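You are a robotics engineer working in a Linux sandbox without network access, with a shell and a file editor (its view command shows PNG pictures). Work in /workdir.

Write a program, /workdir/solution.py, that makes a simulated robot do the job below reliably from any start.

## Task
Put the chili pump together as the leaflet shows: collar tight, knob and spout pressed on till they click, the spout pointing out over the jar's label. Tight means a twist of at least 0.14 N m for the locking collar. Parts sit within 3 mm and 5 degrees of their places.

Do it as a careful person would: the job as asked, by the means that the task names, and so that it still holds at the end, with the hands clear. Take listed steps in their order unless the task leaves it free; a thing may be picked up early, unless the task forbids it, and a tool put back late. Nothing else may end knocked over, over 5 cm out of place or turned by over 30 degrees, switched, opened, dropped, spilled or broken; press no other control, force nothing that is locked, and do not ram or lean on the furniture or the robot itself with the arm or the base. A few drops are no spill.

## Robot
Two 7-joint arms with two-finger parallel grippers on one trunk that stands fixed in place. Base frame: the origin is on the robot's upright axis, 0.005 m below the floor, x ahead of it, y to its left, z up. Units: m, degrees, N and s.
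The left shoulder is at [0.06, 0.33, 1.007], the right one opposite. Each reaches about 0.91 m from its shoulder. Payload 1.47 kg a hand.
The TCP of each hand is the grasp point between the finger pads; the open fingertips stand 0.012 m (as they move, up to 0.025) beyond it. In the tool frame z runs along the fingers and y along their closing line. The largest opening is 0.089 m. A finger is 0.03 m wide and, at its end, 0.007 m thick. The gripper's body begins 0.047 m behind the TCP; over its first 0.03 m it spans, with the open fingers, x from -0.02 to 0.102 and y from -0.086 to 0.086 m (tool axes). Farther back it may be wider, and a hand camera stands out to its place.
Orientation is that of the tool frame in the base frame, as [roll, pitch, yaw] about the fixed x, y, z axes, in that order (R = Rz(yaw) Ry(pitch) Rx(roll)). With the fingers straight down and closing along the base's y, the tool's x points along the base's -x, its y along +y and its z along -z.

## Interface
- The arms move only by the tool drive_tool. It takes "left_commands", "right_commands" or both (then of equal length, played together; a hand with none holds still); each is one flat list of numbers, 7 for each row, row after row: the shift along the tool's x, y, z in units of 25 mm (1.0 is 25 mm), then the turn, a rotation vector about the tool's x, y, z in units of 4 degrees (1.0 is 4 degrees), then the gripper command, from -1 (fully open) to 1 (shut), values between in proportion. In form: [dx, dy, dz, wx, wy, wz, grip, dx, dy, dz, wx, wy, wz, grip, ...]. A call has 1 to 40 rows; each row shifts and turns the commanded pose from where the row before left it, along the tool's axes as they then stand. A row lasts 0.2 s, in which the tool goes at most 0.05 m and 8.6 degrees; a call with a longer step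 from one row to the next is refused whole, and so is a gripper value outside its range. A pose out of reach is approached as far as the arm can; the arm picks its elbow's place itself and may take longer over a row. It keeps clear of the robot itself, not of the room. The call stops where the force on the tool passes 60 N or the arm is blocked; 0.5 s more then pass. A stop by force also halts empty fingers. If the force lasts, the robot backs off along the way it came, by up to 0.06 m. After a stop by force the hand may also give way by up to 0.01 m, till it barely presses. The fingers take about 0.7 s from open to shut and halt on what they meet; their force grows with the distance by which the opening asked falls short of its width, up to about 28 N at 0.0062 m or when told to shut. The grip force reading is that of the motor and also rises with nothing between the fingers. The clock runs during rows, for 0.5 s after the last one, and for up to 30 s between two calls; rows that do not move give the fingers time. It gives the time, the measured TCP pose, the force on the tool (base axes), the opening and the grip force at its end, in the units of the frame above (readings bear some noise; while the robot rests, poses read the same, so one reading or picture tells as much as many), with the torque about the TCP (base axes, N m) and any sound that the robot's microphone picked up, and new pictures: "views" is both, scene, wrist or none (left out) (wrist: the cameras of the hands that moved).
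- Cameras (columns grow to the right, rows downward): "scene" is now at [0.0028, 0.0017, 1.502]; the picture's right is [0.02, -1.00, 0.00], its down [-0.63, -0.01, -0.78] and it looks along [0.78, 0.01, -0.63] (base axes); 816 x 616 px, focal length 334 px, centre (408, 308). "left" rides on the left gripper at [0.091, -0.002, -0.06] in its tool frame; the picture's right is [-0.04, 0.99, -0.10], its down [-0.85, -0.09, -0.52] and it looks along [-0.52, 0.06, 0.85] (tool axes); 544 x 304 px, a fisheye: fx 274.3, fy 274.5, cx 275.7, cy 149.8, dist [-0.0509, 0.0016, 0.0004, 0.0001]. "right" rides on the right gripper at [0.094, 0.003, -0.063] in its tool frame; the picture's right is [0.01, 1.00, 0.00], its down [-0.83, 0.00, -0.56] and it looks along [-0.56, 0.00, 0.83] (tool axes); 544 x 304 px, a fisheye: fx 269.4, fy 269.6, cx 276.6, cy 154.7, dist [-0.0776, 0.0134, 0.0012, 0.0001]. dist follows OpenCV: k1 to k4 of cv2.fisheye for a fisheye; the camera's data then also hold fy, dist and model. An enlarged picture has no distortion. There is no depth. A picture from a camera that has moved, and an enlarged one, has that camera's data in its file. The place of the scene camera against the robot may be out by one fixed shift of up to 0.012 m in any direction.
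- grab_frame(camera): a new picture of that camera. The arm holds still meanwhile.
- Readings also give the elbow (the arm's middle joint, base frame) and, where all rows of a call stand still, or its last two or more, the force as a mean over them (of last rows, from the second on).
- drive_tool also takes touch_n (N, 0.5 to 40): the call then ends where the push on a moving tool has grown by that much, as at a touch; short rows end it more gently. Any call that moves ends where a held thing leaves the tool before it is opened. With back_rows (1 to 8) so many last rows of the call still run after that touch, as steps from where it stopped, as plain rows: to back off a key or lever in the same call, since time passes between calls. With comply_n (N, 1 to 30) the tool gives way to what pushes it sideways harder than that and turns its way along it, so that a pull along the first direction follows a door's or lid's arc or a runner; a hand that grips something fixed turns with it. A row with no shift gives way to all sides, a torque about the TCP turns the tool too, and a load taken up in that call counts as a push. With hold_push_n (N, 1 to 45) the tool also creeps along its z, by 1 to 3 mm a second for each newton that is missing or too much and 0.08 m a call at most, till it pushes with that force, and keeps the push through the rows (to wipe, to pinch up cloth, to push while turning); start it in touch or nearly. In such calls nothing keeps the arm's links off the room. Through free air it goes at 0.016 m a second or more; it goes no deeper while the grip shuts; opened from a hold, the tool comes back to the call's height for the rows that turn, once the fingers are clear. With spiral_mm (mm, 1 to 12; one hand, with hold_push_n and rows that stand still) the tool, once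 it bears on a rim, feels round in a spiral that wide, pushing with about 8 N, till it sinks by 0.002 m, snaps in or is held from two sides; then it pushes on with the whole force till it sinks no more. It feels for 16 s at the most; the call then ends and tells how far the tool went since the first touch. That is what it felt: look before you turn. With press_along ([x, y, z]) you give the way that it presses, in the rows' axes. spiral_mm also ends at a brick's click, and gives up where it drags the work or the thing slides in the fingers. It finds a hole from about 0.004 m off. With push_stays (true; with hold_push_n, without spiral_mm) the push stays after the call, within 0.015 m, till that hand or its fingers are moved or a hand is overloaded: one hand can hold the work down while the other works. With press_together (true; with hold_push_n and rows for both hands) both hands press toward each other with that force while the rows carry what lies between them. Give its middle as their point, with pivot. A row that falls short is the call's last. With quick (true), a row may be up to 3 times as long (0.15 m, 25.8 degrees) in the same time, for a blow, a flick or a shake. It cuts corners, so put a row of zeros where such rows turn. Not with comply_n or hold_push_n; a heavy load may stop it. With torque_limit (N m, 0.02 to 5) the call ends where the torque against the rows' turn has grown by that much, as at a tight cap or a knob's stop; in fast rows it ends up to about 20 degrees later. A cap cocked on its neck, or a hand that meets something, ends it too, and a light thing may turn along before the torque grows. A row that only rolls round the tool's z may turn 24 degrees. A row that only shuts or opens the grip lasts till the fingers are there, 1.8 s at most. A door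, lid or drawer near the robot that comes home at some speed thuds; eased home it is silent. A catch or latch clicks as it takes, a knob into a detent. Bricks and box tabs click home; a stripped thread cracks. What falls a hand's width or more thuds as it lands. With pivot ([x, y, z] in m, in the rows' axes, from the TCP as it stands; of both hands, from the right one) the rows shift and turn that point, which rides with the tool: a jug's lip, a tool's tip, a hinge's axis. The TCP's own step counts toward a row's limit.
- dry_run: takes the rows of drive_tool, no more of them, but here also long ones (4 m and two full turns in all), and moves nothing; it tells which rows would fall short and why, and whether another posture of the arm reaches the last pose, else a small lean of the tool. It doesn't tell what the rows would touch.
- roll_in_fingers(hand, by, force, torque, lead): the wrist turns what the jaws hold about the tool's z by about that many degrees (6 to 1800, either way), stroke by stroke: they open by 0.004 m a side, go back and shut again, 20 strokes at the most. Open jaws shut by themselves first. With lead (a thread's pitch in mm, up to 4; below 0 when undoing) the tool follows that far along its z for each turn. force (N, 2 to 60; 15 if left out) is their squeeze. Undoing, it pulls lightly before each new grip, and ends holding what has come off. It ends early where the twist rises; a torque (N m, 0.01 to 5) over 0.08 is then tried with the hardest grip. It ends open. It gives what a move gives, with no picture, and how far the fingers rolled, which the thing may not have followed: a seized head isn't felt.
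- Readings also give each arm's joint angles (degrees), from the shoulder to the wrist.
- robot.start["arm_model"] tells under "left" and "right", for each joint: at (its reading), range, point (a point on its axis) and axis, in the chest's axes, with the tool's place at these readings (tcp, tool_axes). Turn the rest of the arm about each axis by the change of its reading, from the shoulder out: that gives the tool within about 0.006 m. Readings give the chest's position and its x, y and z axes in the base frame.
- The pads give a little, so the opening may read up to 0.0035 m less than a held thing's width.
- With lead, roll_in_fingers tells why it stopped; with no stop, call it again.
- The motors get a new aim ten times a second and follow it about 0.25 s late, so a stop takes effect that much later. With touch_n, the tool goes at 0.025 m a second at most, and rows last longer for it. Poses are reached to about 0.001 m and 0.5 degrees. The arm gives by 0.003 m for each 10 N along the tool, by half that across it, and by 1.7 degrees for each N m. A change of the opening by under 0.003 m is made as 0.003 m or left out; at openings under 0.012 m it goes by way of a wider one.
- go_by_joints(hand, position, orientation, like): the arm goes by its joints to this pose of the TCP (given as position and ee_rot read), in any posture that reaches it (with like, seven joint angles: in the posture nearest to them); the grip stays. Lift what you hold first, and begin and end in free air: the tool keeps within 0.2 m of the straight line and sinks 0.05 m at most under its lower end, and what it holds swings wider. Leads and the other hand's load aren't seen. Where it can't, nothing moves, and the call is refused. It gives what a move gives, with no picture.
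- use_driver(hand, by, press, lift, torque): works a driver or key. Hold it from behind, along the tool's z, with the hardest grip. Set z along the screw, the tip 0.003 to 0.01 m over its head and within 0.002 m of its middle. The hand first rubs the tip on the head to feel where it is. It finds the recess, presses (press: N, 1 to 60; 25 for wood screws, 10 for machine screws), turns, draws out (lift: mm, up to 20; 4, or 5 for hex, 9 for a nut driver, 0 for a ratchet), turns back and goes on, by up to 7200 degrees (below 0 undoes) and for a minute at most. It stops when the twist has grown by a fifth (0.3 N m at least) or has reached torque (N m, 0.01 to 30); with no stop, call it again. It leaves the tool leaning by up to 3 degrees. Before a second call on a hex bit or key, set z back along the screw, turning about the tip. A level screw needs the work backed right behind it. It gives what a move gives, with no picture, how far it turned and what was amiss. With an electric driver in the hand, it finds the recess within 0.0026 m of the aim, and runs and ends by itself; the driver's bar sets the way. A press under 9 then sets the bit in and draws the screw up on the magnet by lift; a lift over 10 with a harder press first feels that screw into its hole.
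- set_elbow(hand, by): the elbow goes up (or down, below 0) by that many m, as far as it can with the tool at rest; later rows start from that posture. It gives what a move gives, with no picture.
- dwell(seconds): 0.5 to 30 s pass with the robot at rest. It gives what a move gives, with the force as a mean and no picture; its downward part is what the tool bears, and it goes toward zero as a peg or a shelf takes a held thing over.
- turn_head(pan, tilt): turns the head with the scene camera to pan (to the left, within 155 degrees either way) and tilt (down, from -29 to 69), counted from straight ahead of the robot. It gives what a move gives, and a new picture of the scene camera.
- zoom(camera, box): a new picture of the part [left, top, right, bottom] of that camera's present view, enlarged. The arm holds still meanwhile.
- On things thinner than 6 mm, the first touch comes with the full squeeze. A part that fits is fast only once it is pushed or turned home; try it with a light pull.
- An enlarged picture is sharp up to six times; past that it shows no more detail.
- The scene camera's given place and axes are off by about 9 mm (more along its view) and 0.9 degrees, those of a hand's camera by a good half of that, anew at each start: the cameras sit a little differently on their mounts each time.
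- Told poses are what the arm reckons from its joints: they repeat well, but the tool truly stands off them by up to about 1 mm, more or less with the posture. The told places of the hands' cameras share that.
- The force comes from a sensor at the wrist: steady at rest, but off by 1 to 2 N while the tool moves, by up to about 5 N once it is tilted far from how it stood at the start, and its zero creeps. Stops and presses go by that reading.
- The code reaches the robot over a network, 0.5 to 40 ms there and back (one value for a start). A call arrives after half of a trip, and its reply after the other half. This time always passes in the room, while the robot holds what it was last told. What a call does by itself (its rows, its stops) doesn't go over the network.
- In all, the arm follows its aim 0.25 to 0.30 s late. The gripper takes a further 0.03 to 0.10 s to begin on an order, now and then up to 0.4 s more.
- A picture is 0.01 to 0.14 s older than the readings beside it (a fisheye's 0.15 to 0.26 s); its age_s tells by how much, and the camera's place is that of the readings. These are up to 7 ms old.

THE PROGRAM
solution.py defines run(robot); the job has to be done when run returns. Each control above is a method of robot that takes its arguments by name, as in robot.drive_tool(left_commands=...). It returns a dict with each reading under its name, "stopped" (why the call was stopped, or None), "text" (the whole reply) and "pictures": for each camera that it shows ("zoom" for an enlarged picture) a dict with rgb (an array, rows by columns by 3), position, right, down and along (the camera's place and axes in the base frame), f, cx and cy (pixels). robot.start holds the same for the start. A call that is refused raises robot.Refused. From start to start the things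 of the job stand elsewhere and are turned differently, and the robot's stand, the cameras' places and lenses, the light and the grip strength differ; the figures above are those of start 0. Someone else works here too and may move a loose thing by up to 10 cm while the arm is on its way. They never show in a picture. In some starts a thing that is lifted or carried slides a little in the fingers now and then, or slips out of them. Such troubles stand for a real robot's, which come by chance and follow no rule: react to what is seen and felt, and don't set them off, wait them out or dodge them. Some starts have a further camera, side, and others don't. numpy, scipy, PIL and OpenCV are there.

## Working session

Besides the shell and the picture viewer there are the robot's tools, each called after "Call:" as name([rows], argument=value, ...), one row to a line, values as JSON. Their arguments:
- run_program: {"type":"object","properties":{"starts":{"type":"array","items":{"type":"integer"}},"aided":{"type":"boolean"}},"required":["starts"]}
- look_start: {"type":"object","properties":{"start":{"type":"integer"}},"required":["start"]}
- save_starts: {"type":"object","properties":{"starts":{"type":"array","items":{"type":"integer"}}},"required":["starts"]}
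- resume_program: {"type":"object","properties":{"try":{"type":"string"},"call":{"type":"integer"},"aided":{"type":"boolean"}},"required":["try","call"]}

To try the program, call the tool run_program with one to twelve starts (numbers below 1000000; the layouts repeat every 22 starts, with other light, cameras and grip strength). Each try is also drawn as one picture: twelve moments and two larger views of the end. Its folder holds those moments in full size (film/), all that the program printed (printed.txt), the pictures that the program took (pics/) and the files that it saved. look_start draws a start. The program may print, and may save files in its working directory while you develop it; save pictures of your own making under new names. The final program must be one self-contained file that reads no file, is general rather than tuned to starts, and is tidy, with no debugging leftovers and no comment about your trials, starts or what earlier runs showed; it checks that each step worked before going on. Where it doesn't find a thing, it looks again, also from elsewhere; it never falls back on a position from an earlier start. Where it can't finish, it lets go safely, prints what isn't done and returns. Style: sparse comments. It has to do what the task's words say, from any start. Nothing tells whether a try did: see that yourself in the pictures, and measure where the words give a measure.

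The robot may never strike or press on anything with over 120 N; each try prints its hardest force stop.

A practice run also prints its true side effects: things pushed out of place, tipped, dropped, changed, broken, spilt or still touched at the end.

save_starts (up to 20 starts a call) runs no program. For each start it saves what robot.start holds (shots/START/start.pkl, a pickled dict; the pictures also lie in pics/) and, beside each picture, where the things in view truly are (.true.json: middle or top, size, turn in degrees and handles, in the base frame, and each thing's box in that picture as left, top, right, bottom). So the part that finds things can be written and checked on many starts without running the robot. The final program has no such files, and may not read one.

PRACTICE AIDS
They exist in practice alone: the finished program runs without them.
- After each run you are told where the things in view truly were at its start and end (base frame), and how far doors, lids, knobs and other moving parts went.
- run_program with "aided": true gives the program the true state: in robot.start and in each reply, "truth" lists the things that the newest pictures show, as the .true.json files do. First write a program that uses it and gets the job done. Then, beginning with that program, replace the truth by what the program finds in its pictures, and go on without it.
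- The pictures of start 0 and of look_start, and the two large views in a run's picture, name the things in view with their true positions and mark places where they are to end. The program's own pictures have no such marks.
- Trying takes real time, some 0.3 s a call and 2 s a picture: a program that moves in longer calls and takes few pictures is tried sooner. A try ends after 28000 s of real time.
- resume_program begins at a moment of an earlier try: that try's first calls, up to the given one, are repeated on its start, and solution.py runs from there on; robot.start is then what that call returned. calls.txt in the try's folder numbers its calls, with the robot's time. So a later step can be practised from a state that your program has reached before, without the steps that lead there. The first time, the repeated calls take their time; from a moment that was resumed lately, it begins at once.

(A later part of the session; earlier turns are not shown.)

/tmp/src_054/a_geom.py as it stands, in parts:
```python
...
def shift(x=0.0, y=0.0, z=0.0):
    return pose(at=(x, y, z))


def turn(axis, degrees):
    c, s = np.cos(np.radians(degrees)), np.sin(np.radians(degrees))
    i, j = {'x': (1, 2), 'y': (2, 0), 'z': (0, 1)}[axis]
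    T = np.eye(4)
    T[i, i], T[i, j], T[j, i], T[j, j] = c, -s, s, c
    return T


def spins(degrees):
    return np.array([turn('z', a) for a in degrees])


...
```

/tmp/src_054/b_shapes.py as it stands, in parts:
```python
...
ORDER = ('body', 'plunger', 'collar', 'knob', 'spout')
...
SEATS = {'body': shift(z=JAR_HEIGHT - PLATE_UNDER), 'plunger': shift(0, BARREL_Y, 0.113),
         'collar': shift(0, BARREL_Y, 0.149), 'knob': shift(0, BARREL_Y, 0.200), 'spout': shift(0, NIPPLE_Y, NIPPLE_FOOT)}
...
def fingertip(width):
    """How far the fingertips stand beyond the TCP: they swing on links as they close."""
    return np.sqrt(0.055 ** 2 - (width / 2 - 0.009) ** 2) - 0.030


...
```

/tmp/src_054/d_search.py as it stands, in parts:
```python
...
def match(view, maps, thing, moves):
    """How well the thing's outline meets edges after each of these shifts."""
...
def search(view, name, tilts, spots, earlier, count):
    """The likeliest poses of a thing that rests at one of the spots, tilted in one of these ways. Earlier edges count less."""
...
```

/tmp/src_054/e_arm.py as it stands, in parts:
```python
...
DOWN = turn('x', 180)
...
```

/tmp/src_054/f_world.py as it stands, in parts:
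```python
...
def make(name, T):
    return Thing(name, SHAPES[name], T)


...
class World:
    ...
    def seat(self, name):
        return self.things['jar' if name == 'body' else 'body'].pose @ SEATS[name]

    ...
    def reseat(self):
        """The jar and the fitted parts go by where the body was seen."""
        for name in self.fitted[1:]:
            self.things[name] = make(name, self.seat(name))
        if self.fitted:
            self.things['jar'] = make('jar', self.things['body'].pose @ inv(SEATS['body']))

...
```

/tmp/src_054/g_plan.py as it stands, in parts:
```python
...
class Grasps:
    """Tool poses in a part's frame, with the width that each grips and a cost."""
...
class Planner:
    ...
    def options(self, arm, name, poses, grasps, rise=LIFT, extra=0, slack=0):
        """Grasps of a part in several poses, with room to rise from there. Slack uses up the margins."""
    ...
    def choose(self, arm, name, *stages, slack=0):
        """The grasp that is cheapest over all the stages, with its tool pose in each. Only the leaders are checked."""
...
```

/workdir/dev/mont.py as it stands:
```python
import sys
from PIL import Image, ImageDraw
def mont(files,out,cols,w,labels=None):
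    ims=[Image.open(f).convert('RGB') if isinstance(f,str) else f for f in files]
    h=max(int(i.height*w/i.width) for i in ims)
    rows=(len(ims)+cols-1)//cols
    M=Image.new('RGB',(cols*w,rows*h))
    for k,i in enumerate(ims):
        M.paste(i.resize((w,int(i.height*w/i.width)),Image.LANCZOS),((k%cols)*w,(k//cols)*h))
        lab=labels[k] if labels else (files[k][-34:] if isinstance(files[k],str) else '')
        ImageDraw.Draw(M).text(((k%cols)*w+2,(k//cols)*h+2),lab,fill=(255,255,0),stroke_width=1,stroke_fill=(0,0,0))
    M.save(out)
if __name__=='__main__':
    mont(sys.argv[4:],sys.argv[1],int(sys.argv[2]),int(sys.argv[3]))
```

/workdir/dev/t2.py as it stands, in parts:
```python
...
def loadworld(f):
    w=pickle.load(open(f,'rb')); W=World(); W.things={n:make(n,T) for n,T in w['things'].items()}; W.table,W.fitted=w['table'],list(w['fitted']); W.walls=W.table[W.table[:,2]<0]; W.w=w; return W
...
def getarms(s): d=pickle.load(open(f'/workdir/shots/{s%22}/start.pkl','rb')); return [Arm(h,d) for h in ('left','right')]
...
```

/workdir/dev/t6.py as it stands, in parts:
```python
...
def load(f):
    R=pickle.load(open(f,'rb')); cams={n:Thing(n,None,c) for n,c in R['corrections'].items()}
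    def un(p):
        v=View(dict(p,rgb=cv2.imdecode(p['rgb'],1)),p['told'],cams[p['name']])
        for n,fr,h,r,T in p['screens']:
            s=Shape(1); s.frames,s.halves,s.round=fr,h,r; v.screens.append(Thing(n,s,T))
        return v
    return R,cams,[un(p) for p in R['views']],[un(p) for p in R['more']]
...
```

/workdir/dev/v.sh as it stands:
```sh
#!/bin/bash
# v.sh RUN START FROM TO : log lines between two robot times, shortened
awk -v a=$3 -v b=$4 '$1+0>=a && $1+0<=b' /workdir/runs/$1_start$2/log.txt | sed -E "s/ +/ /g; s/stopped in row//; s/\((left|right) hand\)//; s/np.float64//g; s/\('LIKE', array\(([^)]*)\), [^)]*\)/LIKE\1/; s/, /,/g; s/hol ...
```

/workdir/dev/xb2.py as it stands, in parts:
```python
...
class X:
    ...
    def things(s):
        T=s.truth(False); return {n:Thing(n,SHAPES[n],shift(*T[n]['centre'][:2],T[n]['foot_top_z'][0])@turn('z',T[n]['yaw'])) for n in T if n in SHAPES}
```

View /workdir/runs/055_start175/film.png

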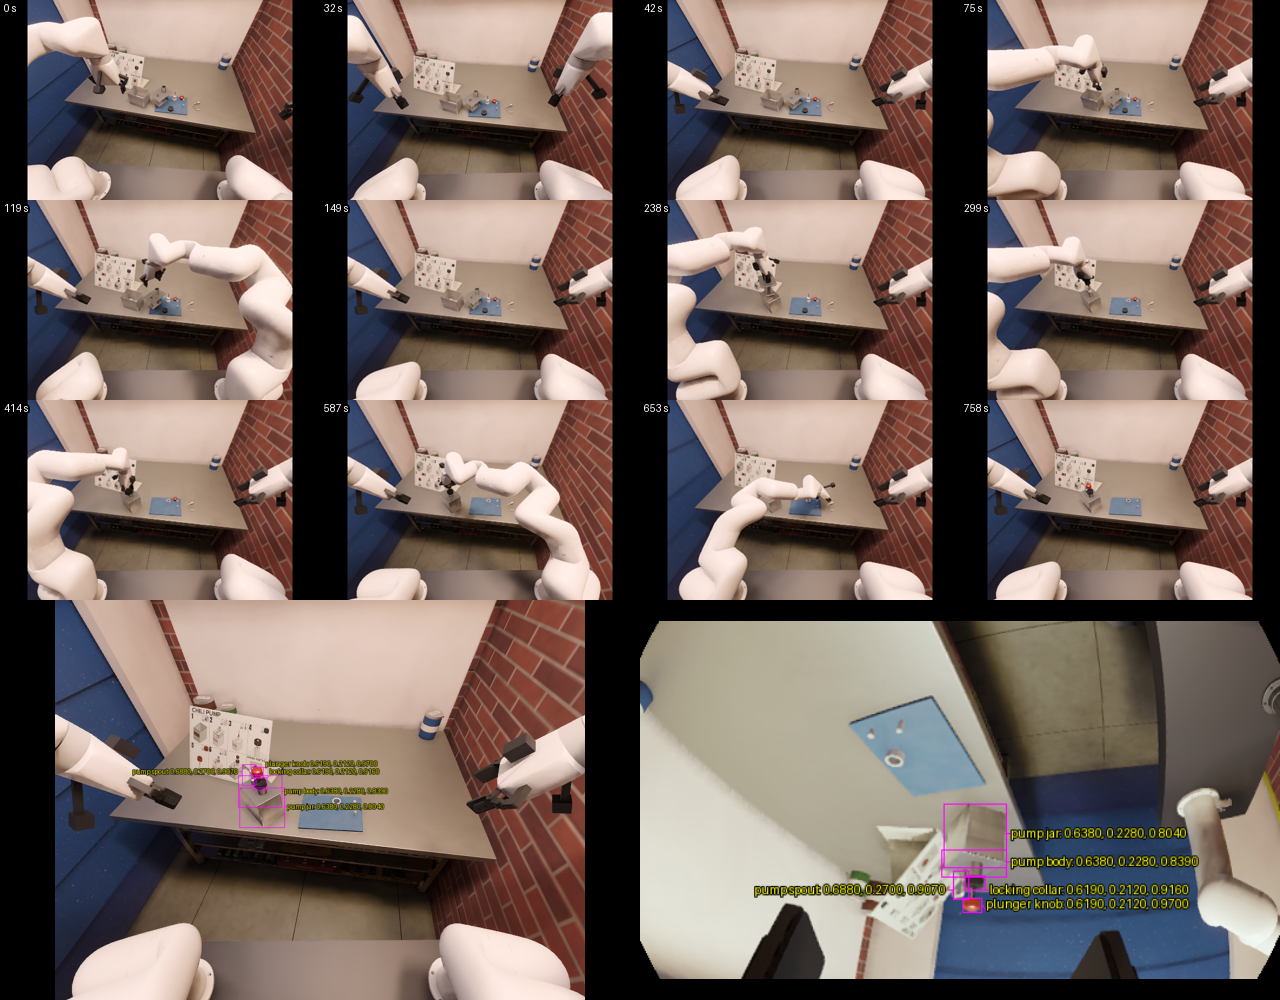

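```bash
cd /workdir && python - <<'E' > /tmp/l.txt
import json,glob
for f in sorted(glob.glob('/workdir/runs/055_start175/pics/*.json')):
    n=int(f.split('/')[-1][:3])
    if 145<n<250 and json.load(open(f))['position'][2]>1.4: print(f.replace('.json','.png'))
E
python dev/mont.py view/a.png 6 230 $(head -18 /tmp/l.txt); dev/v.sh 056 168 675 790 200 | grep -v -E "best_guess|LIKE"
```

```text
 680.2 . l 40 [0.7117,0.1032,1.0061] [137.9,-11.8,33.7] F [0.4,0.3,-0.6] M [0.0,0.05,-0.02] w 0.0221
 688.8 . l 40 [0.7628,0.2257,1.016] [177.2,69.8,151.0] F [0.3,0.3,-0.6] M [-0.01,0.05,-0.03] w 0.0221
 689.7 . l 2 [0.7627,0.2256,1.0162] [177.2,69.8,151.0] F [0.3,0.3,-0.5] M [-0.01,0.05,-0.03] w 0.0221
 689.7 check -> body 0.79 [0.7673 0.1869 0.7587] lean 0.0@75 x@153.5 tint 1.00 d078 0.1s
 689.7 place w078
 689.7 place -> ([0.7647 0.2269 0.8949] lean 110.0@-26 x@151.5,np.True_) 0.0s
 689.7 travel left [0.7647 0.2269 0.9239] lean 110.0@-26 x@151.5
 693.6 . l 15 [0.7653,0.2271,0.9238] [178.4,70.0,152.1] F [0.5,0.4,-0.6] M [-0.02,0.05,-0.06] w 0.0221
 693.6 align 
 695.1 . l 4 [0.7648,0.2278,0.9261] [176.7,70.1,146.4] F [0.2,0.0,-0.8] M [-0.02,0.0,0.01] w 0.0221
 695.1 align -> [0.7647 0.2275 0.8971] lean 110.0@-30 x@146.6 d079 0.3s
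 695.1 sink 
 699.5 . l 21 {touch_n: 3.5} [0.7641,0.2267,0.8981] [176.4,69.9,146.2] F [0.7,0.7,0.4] M [-0.06,0.02,-0.08] w 0.0221  18 : TOUCH
 700.7 . l 7 {touch_n: 3.5} [0.7643,0.2267,0.8981] [176.4,69.9,146.2] F [0.7,0.7,0.8] M [-0.07,0.0,-0.07] w 0.0221  4 : TOUCH
 700.7 bear 
 703.2 . l 10 {hp: 13} [0.7653,0.2268,0.8978] [176.1,70.9,145.7] F [-3.3,0.3,11.5] M [-0.17,-0.08,-0.05] w 0.0221
 705.8 . l 10 {hp: 21} [0.7654,0.2268,0.8976] [176.7,71.2,146.2] F [-3.5,-0.5,19.6] M [-0.24,-0.21,-0.06] w 0.0221
 708.3 . l 10 {hp: 29} [0.7653,0.2272,0.8952] [177.8,71.4,147.3] F [-4.0,0.3,29.0] M [-0.66,-0.14,-0.19] w 0.0216
 710.9 . l 10 {hp: 29} [0.7654,0.227,0.8954] [177.6,70.8,147.4] F [-0.4,-0.6,29.7] M [-0.64,-0.25,-0.03] w 0.0216
 713.4 . l 10 {hp: 29} [0.7654,0.227,0.8955] [177.4,70.4,147.2] F [1.6,-1.1,29.9] M [-0.79,-0.24,-0.04] w 0.0216
 715.1 . l 6 {hp: 1} [0.7653,0.2268,0.8959] [177.5,69.7,147.4] F [1.9,-0.1,2.2] M [-0.18,0.02,0.09] w 0.0216
 715.1 sink -> (True,(-0.0012)) 0.0s
 716.2 . l 2 [0.7645,0.228,0.896] [176.5,69.8,146.3] F [0.9,0.5,3.1] M [-0.06,-0.01,0.05] w 0.0343
 718.2 . l 7 [0.7157,0.2552,0.9152] [176.5,69.6,146.2] F [0.5,0.2,-0.2] M [-0.01,0.0,-0.03] w 0.0343
 718.2 advance -> (spout,False,array([ 0.0009,-0.0013,0.3386,0.2139])) 2.4s
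 718.2 advance spout
 718.2 check -> body 0.83 [0.7657 0.1857 0.7603] lean 0.0@71 x@153.3 tint 1.00 d080 0.1s
 718.2 gauge -> True 0.60 [0.0004 0.0022 5.1375 1.6612] d081 0.9s
 718.2 straddle 
 718.2 press 
 720.8 . l 2 [0.7159,0.255,0.9151] [176.5,69.6,146.1] F [0.4,0.2,-0.2] M [-0.02,0.0,-0.03] w 0.0
 720.8 travel left [0.7896 0.2308 0.9905] lean 159.0@-0 x@0.0
 729.4 . l 40 [0.778,0.2348,0.9911] [163.5,-22.7,26.5] F [0.3,-0.2,-0.2] M [0.02,0.03,0.02] w 0.0
 732.5 . l 13 [0.7895,0.2316,0.9904] [180.0,-21.1,0.1] F [0.2,0.1,0.3] M [-0.01,0.04,0.0] w 0.0
 733.8 . l 3 [0.7886,0.2293,0.9724] [180.0,-21.1,0.1] F [0.2,0.3,0.3] M [-0.04,0.04,-0.01] w 0.0
 735.5 . l 8 {touch_n: 4} [0.7896,0.2302,0.9667] [179.9,-21.4,0.1] F [0.0,-0.1,0.8] M [-0.01,0.06,0.01] w 0.0  6 : TOUCH
 736.6 . l 6 {touch_n: 4} [0.789,0.2306,0.9667] [179.9,-21.2,0.1] F [0.0,0.2,0.7] M [-0.02,0.03,0.0] w 0.0  3 : TOUCH
 736.6 snap 
 739.5 . l 12 {hp: 8} [0.7874,0.2273,0.9666] [179.9,-21.2,0.1] F [0.4,1.2,8.6] M [-0.06,0.09,-0.03] w 0.0
 742.5 . l 12 {hp: 16} [0.7879,0.2294,0.9658] [-179.9,-21.8,0.1] F [0.6,2.7,15.7] M [0.03,0.06,-0.03] w 0.0
 745.4 . l 12 {hp: 24} [0.7874,0.2287,0.9657] [-179.9,-22.5,0.2] F [1.0,4.0,23.8] M [0.1,0.08,-0.01] w 0.0
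 748.3 . l 12 {hp: 31} [0.7874,0.2288,0.9653] [-179.8,-23.2,0.3] F [2.2,5.5,31.1] M [0.14,0.05,-0.01] w 0.0
 751.7 . l 12 {hp: 36} [0.7878,0.2264,0.9669] [-179.7,-23.7,0.3] F [0.5,0.6,3.0] M [0.01,0.07,0.0] w 0.0  12 : the arm was blocked
 755.2 . l 12 {hp: 39} [0.7896,0.2271,0.9667] [-179.9,-26.4,0.4] F [-0.6,-0.5,3.5] M [-0.02,0.09,0.0] w 0.0  12 : the arm was blocked
 758.6 . l 12 {hp: 39} [0.7912,0.2262,0.9668] [179.7,-29.3,0.5] F [-1.4,-0.1,3.6] M [-0.04,0.11,-0.01] w 0.0  12 : the arm was blocked
 762.0 . l 12 {hp: 45} [0.7923,0.2254,0.9659] [179.1,-32.8,0.9] F [-2.1,-0.3,3.6] M [-0.03,0.13,-0.02] w 0.0  12 : the arm was blocked
 765.5 . l 12 {hp: 45} [0.7936,0.2259,0.9642] [178.1,-36.4,1.5] F [-1.4,-0.6,3.4] M [-0.01,0.1,0.03] w 0.0  12 : the arm was blocked
 768.9 . l 12 {hp: 45} [0.7936,0.2253,0.9586] [176.7,-40.3,2.4] F [-1.7,0.0,2.6] M [-0.05,0.04,-0.01] w 0.0  12 : the arm was blocked (hand on something outside)
 770.6 . l 6 {hp: (1.3)} [0.7944,0.2262,0.9598] [176.8,-40.3,2.4] F [-0.1,-0.2,0.0] M [0.02,0.02,0.02] w 0.0
 772.6 . l 7 [0.7946,0.2268,0.9997] [176.8,-40.3,2.4] F [0.7,0.0,0.0] M [0.0,0.08,0.0] w 0.0
 772.6 advance -> (spout,False,array([0.0006,0.0015,5.1382,1.8819])) 1.5s
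 772.6 advance spout
 772.6 check -> body 0.36 [0.7741 0.1871 0.7616] lean 0.0@141 x@154.3 tint 1.00 d082 0.1s
 772.6 travel left [0.3403 0.3299 1.147 ] lean 160.0@-37 x@138.0
 783.3 . l 40 [0.3398,0.3302,1.1472] [178.3,20.0,138.0] F [0.6,0.5,0.0] M [-0.06,0.08,-0.02] w 0.0
 784.2 . l 2 [0.3399,0.3301,1.1471] [178.3,19.9,137.9] F [0.5,0.4,0.0] M [-0.05,0.06,-0.02] w 0.0
 785.9 . l 2 [0.3399,0.3302,1.1471] [178.3,19.9,137.9] F [0.6,0.4,0.0] M [-0.05,0.08,-0.02] w 0.0883
 785.9 check -> body 0.72 [0.7781 0.1863 0.7602] lean 0.0@-105 x@148.5 tint 1.00 d083 0.1s
 785.9 gauge -> False 0.09 [0.0152 0.0009 5.0056 6.6419] d084 0.8s
 785.9 gauge -> False 0.10 [0.0152 0.0009 5.0056 6.6419] d085 0.8s
 785.9 check -> spout 0.27 [0.7913 0.2183 0.8757] lean 0.0@153 x@163.5 tint 1.00 d086 0.1s
 785.9 check -> spout 0.27 [0.7914 0.2183 0.8757] lean 0.0@11 x@163.5 tint 1.00 d087 0.1s
 785.9 check -> spout 0.65 [0.9636 0.4108 0.7654] lean 108.3@-173 x@27.6 tint 1.00 d088 0.7s
 785.9 seek -> 0.32 old 0.627 8.5s
 785.9 check -> spout 0.52 [0.8663 0.1173 0.7628] lean 76.9@124 x@-172.0 tint 1.00 d089 0.6s
 785.9 seek -> 0.42 old 0.009 30.4s
 785.9 check -> spout 0.78 [0.7995 0.2155 0.8778] lean 4.8@25 x@129.6 tint 1.00 d090 0.8s
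 785.9 seek -> 0.57 old 0.150 20.1s
 785.9 seek -> 0.00 old None 21.3s
 785.9 seek -> 0.00 old None 12.1s
 785.9 seek -> 0.00 old None 20.5s
 785.9 check -> spout 0.41 [0.8977 0.1247 0.7526] lean 74.4@148 x@7.5 tint 1.00 d091 0.7s
 785.9 seek -> 0.41 old 0.028 21.7s
 785.9 peek 
 785.9 travel left [0.7888 0.22 1.0562] lean 140.0@-9 x@-8.9
```

View /workdir/view/a.png

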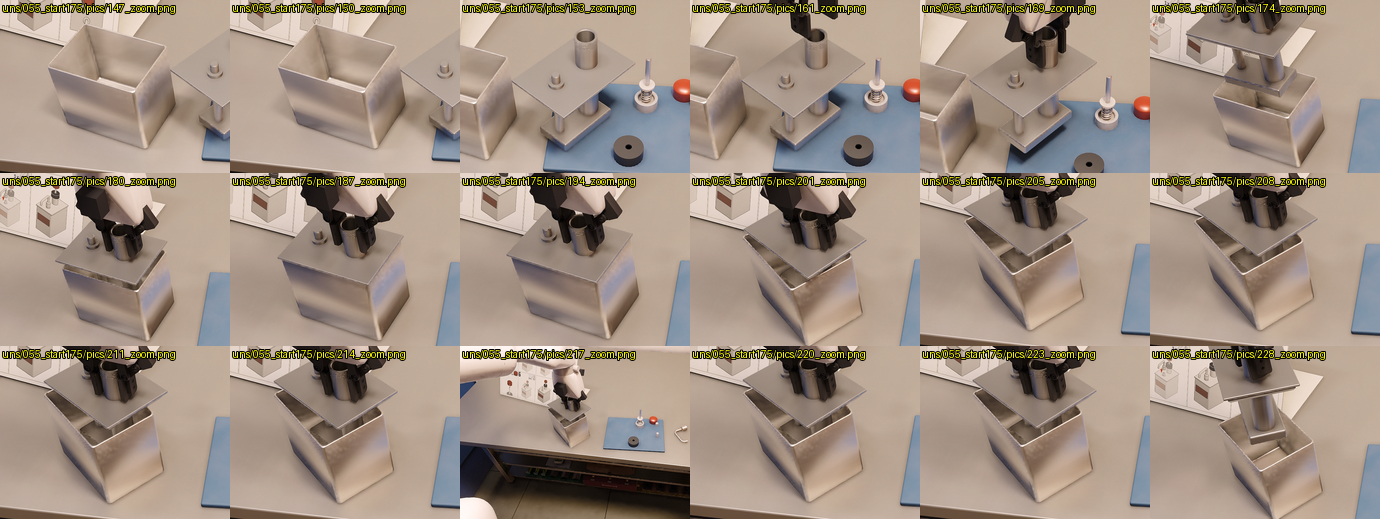

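```bash
cd /workdir && python - <<'E'
import glob,re,collections
C=collections.Counter()
for d in sorted(glob.glob('runs/0[3-5]*')):
    if int(d[5:8])<37: continue
    try: L=open(d+'/log.txt').read().split('\n')
    except: continue
    s=int(d.split('start')[-1]); part=None; seq=collections.defaultdict(list)
    for i,l in enumerate(L):
        m=re.search(r'advance (\w+)\s*$',l)
        if m: part=m[1]
        if 'spiral_mm' in l: print(d[5:],part,'SPIRAL',re.sub(r'.* w [\d.]+','',l)[:150], '=>',next((re.sub(r'\s+',' ',x)[6:50] for x in L[i:] if 'sink ->' in x),''))
        m=re.match(r'\s*[\d.]+\s+(sink|straddle|press)\s*$',l)
        if m: seq[part].append(m[1][:2])
        if 'arm was blocked' in l: seq[part].append('B')
        if re.search('heard.*(snap|click)',l): seq[part].append('*'+(re.search(r"hold_push_n': (\d+)",l) or [0,''])[1])
    if 'pr' in seq['spout'] or len(seq['spout'])>4: print('   ',d[5:],s%22,'spout',' '.join(seq['spout']))
    else: C['spout '+' '.join(seq['spout'])]+=1
    if 'B' in seq['knob']: print('   ',d[5:],s%22,'knob',' '.join(seq['knob']))
print(C)
E
dev/v.sh 056 168 1140 1232 170 | grep -v -E "best_guess|LIKE|seek|check -> spout" | tail -42
```

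```text
037_start12 collar SPIRAL  the left tool went since the first touch: [0.0023, 0.001, -0.0024] =>  sink -> (True, np.float64(0.0025)) 0.2s
037_start17 collar SPIRAL  the left tool went since the first touch: [-0.0011, 0.0005, -0.0069] stopped in row 6 (left hand): it sank and bears again, or is held from two sides =>  sink -> (True, np.float64(0.0059)) 0.2s
037_start20 spout SPIRAL  the right tool went since the first touch: [-0.0008, -0.0004, -0.0121] heard: snap stopped in row 6 (right hand): it sank and bears again, or is held =>  sink -> (True, np.float64(0.0006)) 0.2s
    037_start24 2 spout si si pr
037_start6 collar SPIRAL  the right tool went since the first touch: [-0.0012, 0.0002, -0.0415] stopped in row 6 (right hand): it sank and bears again, or is held from two sid =>  sink -> (True, np.float64(0.0048)) 0.2s
    037_start7 7 spout si B B B pr *37
    038_start100 12 knob si pr B pr B pr B pr B pr B pr B pr B pr B pr B pr B pr B pr B pr B
    038_start103 15 knob si pr B pr B pr B pr B pr B pr B pr B pr B pr B pr B pr B pr B pr B
038_start104 body SPIRAL  the left tool went since the first touch: [-0.0016, 0.0022, -0.0014] =>  sink -> (True, np.float64(-0.0007)) 0.3s
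038_start104 spout SPIRAL  the right tool went since the first touch: [-0.0051, 0.0028, -0.0126] stopped in row 6 (right hand): it sank and bears again, or is held from two sid =>  sink -> (True, np.float64(-0.0002)) 1.3s
    038_start104 16 spout si *21 pr B pr B pr B pr B pr B pr B pr B pr B pr B
    038_start105 17 spout si si pr B pr B pr B *45
038_start106 collar SPIRAL  the right tool went since the first touch: [-0.0015, -0.0012, -0.0083] stopped in row 6 (right hand): it sank and bears again, or is held from two si =>  sink -> (True, np.float64(0.0051)) 1.0s
038_start107 collar SPIRAL  the left tool went since the first touch: [-0.001, 0.0004, -0.0073] stopped in row 6 (left hand): it sank and bears again, or is held from two sides =>  sink -> (True, np.float64(0.0042)) 0.2s
    038_start107 19 spout pr *21
    038_start107 19 knob si pr B *
038_start24 spout SPIRAL  the left tool went since the first touch: [-0.0027, 0.0004, 0.0001] stopped in row 6 (left hand): it sank and bears again, or is held from two sides =>  sink -> (True, np.float64(-0.0062)) 0.2s
    038_start24 2 spout si si pr *37
038_start49 spout SPIRAL  the right tool went since the first touch: [0.0004, -0.0032, -0.0001] =>  sink -> (True, np.float64(-0.001)) 0.2s
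038_start52 collar SPIRAL  the left tool went since the first touch: [0.0007, -0.0004, -0.0071] stopped in row 6 (left hand): it sank and bears again, or is held from two sides =>  sink -> (True, np.float64(0.0048)) 0.2s
    038_start52 8 spout si pr *29
043_start113 collar SPIRAL  the left tool went since the first touch: [0.0011, 0.0001, -0.0068] stopped in row 6 (left hand): it sank and bears again, or is held from two sides =>  sink -> (True, np.float64(0.0051)) 0.1s
043_start113 knob SPIRAL  the right tool went since the first touch: [-0.0028, 0.0037, -0.0106] stopped in row 6 (right hand): it sank and bears again, or is held from two sid =>  sink -> (True, np.float64(0.0005)) 0.1s
045_start129 collar SPIRAL  the left tool went since the first touch: [-0.0002, 0.0004, -0.0068] stopped in row 6 (left hand): it sank and bears again, or is held from two sides =>  sink -> (True, np.float64(0.0051)) 0.1s
045_start132 collar SPIRAL  the left tool went since the first touch: [-0.0035, -0.001, -0.0009] =>  sink -> (True, np.float64(0.0042)) 0.1s
045_start139 collar SPIRAL  the right tool went since the first touch: [0.0, 0.0001, -0.0067] stopped in row 6 (right hand): it sank and bears again, or is held from two sides =>  sink -> (True, np.float64(0.0045)) 0.1s
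046_start146 collar SPIRAL  the left tool went since the first touch: [-0.0009, -0.0007, -0.0077] stopped in row 6 (left hand): it sank and bears again, or is held from two side =>  sink -> (True, np.float64(0.0052)) 0.2s
046_start147 plunger SPIRAL  the right tool went since the first touch: [0.0025, -0.0019, -0.0012] =>  sink -> (False, np.float64(0.0515)) 3.0s
046_start147 plunger SPIRAL  the right tool went since the first touch: [-0.002, -0.0009, -0.0006] =>  sink -> (False, np.float64(0.0515)) 3.0s
046_start148 collar SPIRAL  the right tool went since the first touch: [0.0007, -0.0026, -0.001] =>  sink -> (True, np.float64(0.0043)) 0.2s
053_start1068 collar SPIRAL  the left tool went since the first touch: [0.002, 0.0007, -0.0029] =>  sink -> (True, np.float64(0.0023)) 0.1s
053_start1099 spout SPIRAL  the left tool went since the first touch: [0.0029, 0.0011, -0.0073] stopped in row 6 (left hand): it sank and bears again, or is held from two sides =>  sink -> (True, np.float64(-0.0001)) 0.2s
    053_start142 10 spout si B B st *37
    054_start163 9 knob si pr B *36
    056_start168 14 spout si st pr B B B B B B st si st pr B B *39
    056_start168 14 knob si pr B B B B *45
056_start175 collar SPIRAL  the left tool went since the first touch: [-0.0011, 0.0005, -0.0069] stopped in row 6 (left hand): it sank and bears again, or is held from two sides =>  sink -> (True, np.float64(0.0052)) 0.1s
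Counter({'spout ': 34, 'spout si *13': 16, 'spout si *21': 11, 'spout si *': 11, 'spout si st *37': 7, 'spout si *29': 6, 'spout si st *29': 3, 'spout si *8': 1, 'spout si': 1, 'spout si st *21': 1, 'spout si B st *29': 1, 'spout si st *13': 1, 'spout si st *45': 1})
1171.8 . l 2 [0.7861,0.2276,0.9342] [-179.2,-29.3,-46.4] F [0.5,0.1,-0.3] M [0.01,0.1,-0.02] w 0.0216
1171.8 align -> [0.7868 0.2282 0.9046] lean 150.7@-45 x@-46.2 d101 0.2s
1171.8 sink 
1176.0 . l 21 {touch_n: 3.5} [0.7874,0.2275,0.906] [-179.2,-29.4,-46.4] F [0.1,0.3,1.2] M [-0.01,0.07,-0.01] w 0.0216  18 : TOUCH
1177.3 . l 7 {touch_n: 3.5} [0.7872,0.228,0.9061] [-179.5,-29.6,-45.9] F [0.3,0.6,1.1] M [-0.04,0.04,-0.01] w 0.0216  4 : TOUCH
1177.3 bear 
1179.9 . l 10 {hp: 13} [0.7875,0.2276,0.9058] [-179.3,-30.0,-46.3] F [-3.6,0.8,12.3] M [-0.19,0.03,-0.07] w 0.0216
1182.4 . l 10 {hp: 21} [0.7882,0.2274,0.9053] [-178.7,-30.4,-46.7] F [-0.5,-0.6,19.9] M [-0.3,-0.09,-0.04] w 0.0216
1184.9 . l 10 {hp: 29} [0.7883,0.2274,0.9049] [-178.8,-30.4,-46.6] F [-3.6,-0.4,28.2] M [-0.38,-0.18,-0.05] w 0.0216
1187.5 . l 10 {hp: 29} [0.7879,0.2277,0.902] [-179.6,-29.0,-45.9] F [3.8,-1.1,28.6] M [-0.3,0.16,-0.01] w 0.0216
1190.0 . l 10 {hp: 29} [0.7875,0.2277,0.902] [-179.4,-29.3,-46.0] F [3.5,-0.6,29.0] M [-0.34,0.28,-0.01] w 0.0216
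1192.5 . l 10 {hp: 29} [0.7876,0.2278,0.902] [-179.5,-29.3,-45.9] F [3.2,-0.3,29.9] M [-0.27,0.27,0.04] w 0.0216
1194.2 . l 6 {hp: 1} [0.7866,0.2275,0.9023] [-179.5,-29.2,-45.8] F [0.9,2.0,2.6] M [-0.02,0.14,-0.06] w 0.0216
1194.2 sink -> (True,(-0.0023)) 0.0s
1195.4 . l 2 [0.7864,0.2267,0.9016] [-179.6,-29.1,-45.8] F [0.9,1.4,1.9] M [-0.07,0.05,-0.04] w 0.0336
1197.1 . l 6 [0.7657,0.2472,0.9535] [-179.5,-29.1,-45.8] F [0.5,0.4,0.4] M [-0.02,0.09,-0.04] w 0.034
1197.1 advance -> (spout,False,array([ 0.0007,-0.0024,0.108 ,0.3184])) 483.3s
1197.1 advance spout
1197.1 check -> body 0.88 [0.7803 0.1846 0.7596] lean 0.0@94 x@148.4 tint 1.00 d102 0.1s
1197.1 gauge -> True 0.74 [ 0.0004 0.0018 4.7945 -1.642 ] d103 0.7s
1197.1 straddle 
1197.1 press 
1199.5 . l 2 [0.7657,0.2471,0.9535] [-179.5,-29.1,-45.8] F [0.5,0.4,0.3] M [-0.03,0.08,-0.04] w 0.0
1199.5 travel left [0.8079 0.2278 0.9898] lean 159.0@-0 x@0.0
1205.2 . l 20 [0.808,0.2283,0.9897] [179.8,-21.1,0.1] F [0.4,0.3,0.4] M [-0.04,0.08,-0.03] w 0.0
1206.5 . l 3 [0.8077,0.2278,0.9717] [-179.7,-21.0,0.0] F [0.5,0.1,0.4] M [-0.01,0.11,-0.01] w 0.0
1208.0 . l 7 {touch_n: 4} [0.8083,0.2275,0.9666] [-179.7,-21.0,-0.1] F [0.4,0.3,0.9] M [-0.05,0.1,-0.03] w 0.0  5 : TOUCH
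1209.3 . l 6 {touch_n: 4} [0.8083,0.2277,0.9666] [179.7,-21.3,0.2] F [0.5,0.1,0.9] M [-0.02,0.12,-0.02] w 0.0  4 : TOUCH
1209.3 snap 
1212.2 . l 12 {hp: 8} [0.8067,0.2258,0.9663] [179.7,-21.3,0.2] F [0.8,0.9,8.1] M [0.0,0.13,-0.03] w 0.0
1215.1 . l 12 {hp: 16} [0.8069,0.2249,0.9661] [179.8,-22.0,0.2] F [0.7,2.3,16.3] M [0.07,0.1,-0.02] w 0.0
1218.1 . l 12 {hp: 24} [0.8063,0.2238,0.9662] [179.9,-22.7,0.2] F [1.1,3.5,24.0] M [0.08,0.09,-0.04] w 0.0
1221.0 . l 12 {hp: 31} [0.8053,0.2238,0.966] [179.9,-23.5,0.3] F [2.6,4.8,31.0] M [0.09,0.1,-0.04] w 0.0
1224.4 . l 12 {hp: 36} [0.8072,0.2238,0.9667] [-179.7,-24.1,0.0] F [0.8,0.6,2.9] M [-0.04,0.1,-0.03] w 0.0  12 : the arm was blocked
1227.9 . l 12 {hp: 39} [0.8081,0.2212,0.9653] [-179.9,-27.0,0.1] F [-1.9,0.2,3.0] M [-0.01,0.18,-0.02] w 0.0 heard: snap  12 : the arm was blocked
1229.6 . l 6 {hp: (1.4)} [0.8091,0.2212,0.9661] [-180.0,-27.1,0.1] F [0.4,0.2,0.4] M [-0.02,0.08,-0.02] w 0.0
1231.5 . l 7 [0.8086,0.2217,1.0056] [-180.0,-27.1,0.2] F [0.5,0.3,0.6] M [-0.03,0.11,-0.03] w 0.0
1231.5 advance -> (spout,False,array([ 0.0005,0.0015,5.2924,-1.7348])) 1.2s
1231.5 advance spout
1231.5 check -> body 0.81 [0.7862 0.1836 0.7597] lean 0.0@-30 x@146.7 tint 1.00 d104 0.1s
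1231.5 advance -> (spout,True,array([0.0066,0.0012,5.1572,0.1677])) 0.1s
1231.5 travel left [0.3403 0.3299 1.147 ] lean 160.0@-37 x@138.0
```

```bash
cd /workdir && sed -n 1,62p src/b_shapes.py; grep -n "def strain" -A22 src/e_arm.py; sed -n 296,313p src/j_job.py
```

```text
# Each part's frame has z up as assembled. The label, the nipple and the spout lie toward -y.
JAR_HEIGHT = 0.125
LIP, PLATE_UNDER, PLATE_TOP, BARREL_TOP = 0.103, 0.109, 0.112, 0.162
BARREL_Y, NIPPLE_Y = 0.025, -0.035
NIPPLE_FOOT, NIPPLE_TOP = 0.117, 0.130
SOCKET = 0.006  # half the depth of the knob's and the spout's
BOARD_HALF, BOARD_TOP = (0.125, 0.09), 0.010
BOARD_PEGS = ((0.0175, 0.028, 0.020, 0.045), (0.0058, 0.026, 0.095, 0.050), (0.005, 0.034, 0.095, -0.015))
ORDER = ('body', 'plunger', 'collar', 'knob', 'spout')
ROUND = ('plunger', 'collar', 'knob')
ON_ITS_SIDE = [turn('y', 99), turn('y', -99)]  # how the spout lies
# The body's place is given against the jar, the others' against the body.
SEATS = {'body': shift(z=JAR_HEIGHT - PLATE_UNDER), 'plunger': shift(0, BARREL_Y, 0.113),
         'collar': shift(0, BARREL_Y, 0.149), 'knob': shift(0, BARREL_Y, 0.200), 'spout': shift(0, NIPPLE_Y, NIPPLE_FOOT)}
# How far above its place a part begins to enter.
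ENTRY = {'body': PLATE_UNDER, 'plunger': 0.050, 'collar': 0.063, 'knob': 0.012, 'spout': 0.013}
SPOUT_PATH = np.array([(0, y, z) for y, z in [
    (0, 24), (0, 44.3), (-1.1, 49.3), (-4.1, 53.3), (-8.5, 55.8), (-13.5, 56.2),
    (-53.4, 51.1), (-57.1, 50), (-60.1, 47.9), (-62.4, 45), (-63.7, 41.5), (-66, 30)]]) / 1000


def jar_shape():
    shape = Shape(0.003).block((-0.048, 0.048), (-0.068, 0.068), (0, 0.003))
    shape.rectangle(0.0498, 0.0698, 0.1245, corner=0.006).rectangle(0.0479, 0.0679, 0.1245, corner=0.006)
    shape.rectangle(0.05, 0.07, 0.0005, corner=0.006)
    for s in (-1, 1):
        shape.block((s * 0.0498, s * 0.0479), (-0.067, 0.067), (0, 0.1245))
        shape.block((-0.047, 0.047), (s * 0.0698, s * 0.0679), (0, 0.1245))
        for t in (-1, 1):
            shape.rod((s * 0.045, t * 0.065, 0.003), (s * 0.045, t * 0.065, 0.122), 0.005)
    return shape.trimmed(0.007)


def body_shape():
    shape = Shape(0.004).block((-0.0277, 0.0277), (-0.0517, 0.0477), (0, 0.0137))
    shape.rectangle(0.0277, 0.0497, 0.0005, -0.002).rectangle(0.0277, 0.0497, 0.0137, -0.002)
    shape.rod((0, BARREL_Y, 0.014), (0, BARREL_Y, LIP), 0.016).rod((0, NIPPLE_Y, 0.014), (0, NIPPLE_Y, LIP), 0.007)
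    shape.block((-0.046, 0.046), (-0.066, 0.066), (LIP, PLATE_UNDER))
    shape.block((-0.0517, 0.0517), (-0.0717, 0.0717), (PLATE_UNDER + 0.0003, PLATE_TOP - 0.0003))
    shape.rectangle(0.0517, 0.0717, PLATE_UNDER + 0.0003).rectangle(0.0517, 0.0717, PLATE_TOP - 0.0003)
    shape.spacing = 0.002
    shape.drum(0.016, PLATE_TOP, BARREL_TOP, 0, BARREL_Y).ring(0.0128, BARREL_TOP, 0, BARREL_Y)
    shape.spacing = 0.0015
    shape.drum(0.011, PLATE_TOP, NIPPLE_FOOT, 0, NIPPLE_Y)
    shape.rod((0, NIPPLE_Y, NIPPLE_FOOT), (0, NIPPLE_Y, NIPPLE_TOP - 0.001), 0.006)
    return shape.ring(0.006, NIPPLE_FOOT, 0, NIPPLE_Y).ring(0.0057, NIPPLE_TOP, 0, NIPPLE_Y).trimmed(0.003)


def plunger_shape():
    shape = Shape(0.002).drum(0.012, 0.0005, 0.010).drum(0.012, 0.042, 0.045)
    shape.rod((0, 0, 0.010), (0, 0, 0.042), 0.0085, False)
    return shape.rod((0, 0, 0.045), (0, 0, 0.099), 0.004).ring(0.0036, 0.0996)


def collar_shape():
    return Shape(0.002).drum(0.022, 0, 0.019).ring(0.0046, 0.019).ring(0.017, 0)


def knob_shape():
    return Shape(0.002).drum(0.018, 0, 0.0175).rod((0, 0, 0.0175), (0, 0, 0.022), 0.011, False).ring(0.005, 0)
82:    def strain(self, tools, slack=0):
83-        """A cost for each tool pose, infinite where it is out of reach. Slack (0 to 1) uses up the margins."""
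84-        _, _, stretch, twist, bend, roll = self.posture(tools)
85-        room = self.room(tools)
86-        excesses = [(stretch - 0.92) / 0.07, (0.12 - room) / 0.05, twist / 150, (twist - 125) / 25, (35 - bend) / 25,
87-                    (roll / 190) ** 2, angle(tools[..., :3, 2], -UP) / 55]
88-        fine = ((room > 0.025 * (1 - slack)) & (stretch < 0.982 + 0.012 * slack)
89-                & (bend < 135 + 10 * slack) & (np.abs(roll) < 157 + 11 * slack))
90-        return np.where(fine, (np.maximum(excesses, 0) ** 2).sum(0), np.inf)
91-
92-    def leeway(self, angles):
93-        """How far the joints are from the nearest end of a range."""
94-        return np.minimum(angles - self.ranges[:, 0], self.ranges[:, 1] - angles).min(-1)
95-
96-    def chain(self, angles):
97-        """For rows of joint angles: the arm's spine, its Jacobian and the tool's pose."""
98-        frames = [np.tile(self.chest, (len(angles), 1, 1))]
99-        for twist, change in zip(self.twists, np.radians(angles - self.angles).T[..., None, None]):
100-            frames.append(frames[-1] @ (np.eye(4) + np.sin(change) * twist + (1 - np.cos(change)) * twist @ twist))
101-        joints = np.stack([apply(T, [point])[:, 0] for T, point in zip(frames, self.points)], 1)
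102-        axes = np.stack([T[:, :3, :3] @ axis for T, axis in zip(frames, self.axes)], 1)
103-        tools, spine = frames[-1] @ self.tcp, joints[:, [1, 2, 3, 4, 4, 6]]
104-        spine[:, [1, 3]] += (axes * (axes * (joints[:, [3]] - joints)).sum(-1, keepdims=True))[:, [2, 4]]
        if gap(load.name, expected, self.world.things[load.name].pose) > 0.01:
            return False
        self.rig.creep(load.arm, shift(z=-0.015) @ tool, 4)
        return True

    def align(self, height):
        """Brings the held part over its place, judging both in the same pictures; gives the tool pose at that place."""
        world, rig, load = self.world, self.rig, self.load
        for _ in range(3):
            part = self.held()
            views = self.eyes.compare(part, ENTRY[load.name])
            if not views:
                return None
            if agreement(part, views, world.besides()) > LIKELY:
                load.grasp = inv(part.pose) @ rig.tool(load.arm)
            else:
                self.look_at_load()
            home = world.seat(load.name) @ load.grasp
```

```bash
cd /workdir && sed -n 1,22p dev/t2.py; cat > /tmp/a.py <<'E'
import sys; sys.path.insert(0,'/workdir/dev')
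from t2 import *
grasps = Grasps([(shift(z=0.027) @ turn('x', lean) @ shift(y=0.00025 * lean) @ spin @ DOWN @ shift(z=-fingertip(0.01)),
                  0.01, abs(lean - 20) / 30) for lean in range(-15, 56, 5) for spin in spins((90, -90))])
for k in range(22):
    ds=[d for d in sorted(glob.glob('/workdir/runs/0[45]*')) if int(d.split('start')[-1])%22==k and glob.glob(d+'/w*_pick.pkl')]
    W=loadworld(sorted(glob.glob(ds[-1]+'/w*_pick.pkl'))[0]); arms=getarms(k); P=Planner(W,arms); jar=W.things['jar'].pose; out=[]
    W.fitted=list(ORDER[:4])
    for dx in (-.02,0,.01,.02,.03):
        W.things['body']=make('body',shift(dx)@jar@SEATS['body']); W.reseat(); W.things['spout']=make('spout',W.seat('spout'))
        out.append('/'.join('%4.1f'%min(P.choose(a,'spout',P.options(a,'spout',W.seat('spout')[None],grasps,0,0,s),slack=s).cost for a in arms) for s in (0,.5,1)))
    print(k,jar[:2,3].round(2),'  '.join(out))
E
python /tmp/a.py
```

```text
from lib import *
import time
def loadworld(f):
    w=pickle.load(open(f,'rb')); W=World(); W.things={n:make(n,T) for n,T in w['things'].items()}; W.table,W.fitted=w['table'],list(w['fitted']); W.walls=W.table[W.table[:,2]<0]; W.w=w; return W
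def world(s):
    W=loadworld(f'../rec/w{s}.pkl'); T=pickle.load(open(f'../rec/{s}.pkl','rb'))['truth']; T['board']=T['jar']
    for n,t in W.things.items():
        if 0: t.pose=shift(z=T[n]['foot_top_z'][0]-t.point(t.shape.points)[:,2].min())@t.pose
    return W
def getarms(s): d=pickle.load(open(f'/workdir/shots/{s%22}/start.pkl','rb')); return [Arm(h,d) for h in ('left','right')]
def pz(T): return f"{angle(T[:3,2],-UP):.0f}@{heading(T[:3,2]):.0f}"
def one(a):
    s,flip=a
    arms=getarms(s); W=world(s); P=Planner(W,arms); out=f'{s:2}'
    for n in ORDER:
        t0=time.time()
        if n in PARTS:
         out+=f' |{n[:2]}'
         if flip: t=W.things[n]; t.pose=shift(*t.middle[:2],W.level+BOARD_TOP*(W.past_board(t.middle[None])[0]<.01))@resting(t.shape,pose(t.pose[:3,:3])@turn('y',flip if n!='spout' else 162*np.sign(-t.pose[2,0])))
         try:
          for k in range(6):
            c=P.pick(n); arm,tool,w=c.arm,c.tools[0],c.width; L=Load(arm,n,inv(W.things[n].pose)@tool,w); t2,on=P.place(L); T=t2@inv(L.grasp)
0 [0.64 0.18]  0.4/ 0.4/ 0.4   0.5/ 0.5/ 0.5   0.6/ 0.6/ 0.6   0.7/ 0.7/ 0.7   0.7/ 0.7/ 0.7
1 [0.67 0.22]  0.2/ 0.2/ 0.2   0.3/ 0.3/ 0.3   0.4/ 0.4/ 0.4   0.5/ 0.5/ 0.5   0.7/ 0.7/ 0.7
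2 [0.69 0.16]  0.2/ 0.2/ 0.2   0.2/ 0.2/ 0.2   0.2/ 0.2/ 0.2   0.2/ 0.2/ 0.2   0.2/ 0.2/ 0.2
3 [0.62 0.02]  0.7/ 0.7/ 0.7   0.8/ 0.8/ 0.8   0.9/ 0.9/ 0.9   0.9/ 0.9/ 0.9   1.1/ 1.1/ 1.1
4 [0.71 0.15]  1.0/ 1.0/ 1.0   1.6/ 1.6/ 1.6   inf/ 1.8/ 1.8   inf/ 5.3/ 5.3   inf/ inf/ inf
5 [0.64 0.25]  0.2/ 0.2/ 0.2   0.2/ 0.2/ 0.2   0.2/ 0.2/ 0.2   0.2/ 0.2/ 0.2   0.2/ 0.2/ 0.2
6 [0.66 0.2 ]  0.2/ 0.2/ 0.2   0.2/ 0.2/ 0.2   0.2/ 0.2/ 0.2   0.2/ 0.2/ 0.2   0.2/ 0.2/ 0.2
7 [0.64 0.12]  0.1/ 0.1/ 0.1   0.1/ 0.1/ 0.1   0.1/ 0.1/ 0.1   0.1/ 0.1/ 0.1   0.1/ 0.1/ 0.1
8 [0.53 0.41]  0.2/ 0.2/ 0.2   0.2/ 0.2/ 0.2   0.2/ 0.2/ 0.2   0.2/ 0.2/ 0.2   0.2/ 0.2/ 0.2
9 [0.73 0.16]  0.2/ 0.2/ 0.2   0.2/ 0.2/ 0.2   0.2/ 0.2/ 0.2   0.2/ 0.2/ 0.2   0.2/ 0.2/ 0.2
10 [0.69 0.16]  0.8/ 0.8/ 0.8   0.9/ 0.9/ 0.9   1.1/ 1.1/ 1.1   1.4/ 1.4/ 1.4   1.5/ 1.5/ 1.5
11 [0.63 0.01]  0.1/ 0.1/ 0.1   0.1/ 0.1/ 0.1   0.1/ 0.1/ 0.1   0.1/ 0.1/ 0.1   0.1/ 0.1/ 0.1
12 [0.65 0.18]  0.1/ 0.1/ 0.1   0.1/ 0.1/ 0.1   0.1/ 0.1/ 0.1   0.1/ 0.1/ 0.1   0.1/ 0.1/ 0.1
13 [0.61 0.05]  0.3/ 0.3/ 0.3   0.4/ 0.4/ 0.4   0.5/ 0.5/ 0.5   0.6/ 0.6/ 0.6   0.7/ 0.7/ 0.7
14 [0.75 0.19]  inf/ 5.2/ 1.9   inf/ inf/ inf   inf/ inf/ inf   inf/ inf/ inf   inf/ inf/ inf
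15 [0.67 0.03]  1.0/ 1.0/ 1.0   1.4/ 1.4/ 1.4   1.5/ 1.5/ 1.5   1.7/ 1.7/ 1.7   inf/ 2.0/ 2.0
16 [0.66 0.13]  0.7/ 0.7/ 0.7   0.8/ 0.8/ 0.8   0.8/ 0.8/ 0.8   0.9/ 0.9/ 0.9   1.0/ 1.0/ 1.0
17 [0.66 0.33]  0.4/ 0.4/ 0.4   0.5/ 0.5/ 0.5   0.6/ 0.6/ 0.6   0.7/ 0.7/ 0.7   0.7/ 0.7/ 0.7
18 [0.68 0.2 ]  inf/ inf/ inf   inf/ inf/ inf   inf/ inf/ inf   inf/ inf/ inf   inf/ inf/ inf
19 [0.72 0.15]  1.1/ 1.1/ 1.1   1.6/ 1.6/ 1.6   inf/ 1.9/ 1.9   inf/ 5.2/ 5.2   inf/ 5.5/ 5.5
20 [0.64 0.06]  0.7/ 0.7/ 0.7   0.8/ 0.8/ 0.8   0.9/ 0.9/ 0.9   1.0/ 1.0/ 1.0   1.2/ 1.2/ 1.2
21 [0.64 0.22]  0.2/ 0.2/ 0.2   0.2/ 0.2/ 0.2   0.2/ 0.2/ 0.2   0.2/ 0.2/ 0.2   0.2/ 0.2/ 0.2
```

```bash
cd /workdir && P=runs/055_start175/pics; python dev/mont.py view/a.png 4 380 $P/180_zoom.png $P/187_zoom.png $P/194_zoom.png $P/201_zoom.png $P/182_zoom.png $P/189_zoom.png $P/196_zoom.png $P/203_zoom.png; for n in 175 181 188 195 202 206; do python -c "
import json; print($n, json.load(open('$P/${n}_zoom.json'))['position'])"; done; sed -n 155,186p runs/055_start175/calls.txt | tr '\n' ';'
```

```text
175 [0.7152, 0.1637, 1.0925]
181 [0.7149, 0.1626, 0.9858]
188 [0.7154, 0.1609, 0.9718]
195 [0.7171, 0.162, 0.971]
202 [0.7169, 0.1697, 0.9702]
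206 [0.7172, 0.1685, 0.9809]
155 172.3 s zoom;156 173.4 s drive_tool;157 181.6 s drive_tool;158 181.6 s zoom;159 181.7 s zoom;160 181.7 s zoom;161 182.9 s drive_tool;162 184.1 s drive_tool;163 186.1 s drive_tool;164 187.3 s drive_tool;165 187.4 s zoom;166 187.4 s zoom;167 187.4 s zoom;168 204.7 s drive_tool;169 205.8 s drive_tool;170 206.8 s drive_tool;171 206.8 s zoom;172 206.9 s zoom;173 206.9 s zoom;174 224.0 s drive_tool;175 225.2 s drive_tool;176 226.3 s drive_tool;177 226.3 s zoom;178 226.3 s zoom;179 226.4 s zoom;180 230.8 s drive_tool;181 230.9 s zoom;182 230.9 s zoom;183 231.0 s zoom;184 231.1 s zoom;185 231.1 s zoom;186 231.2 s zoom;
```

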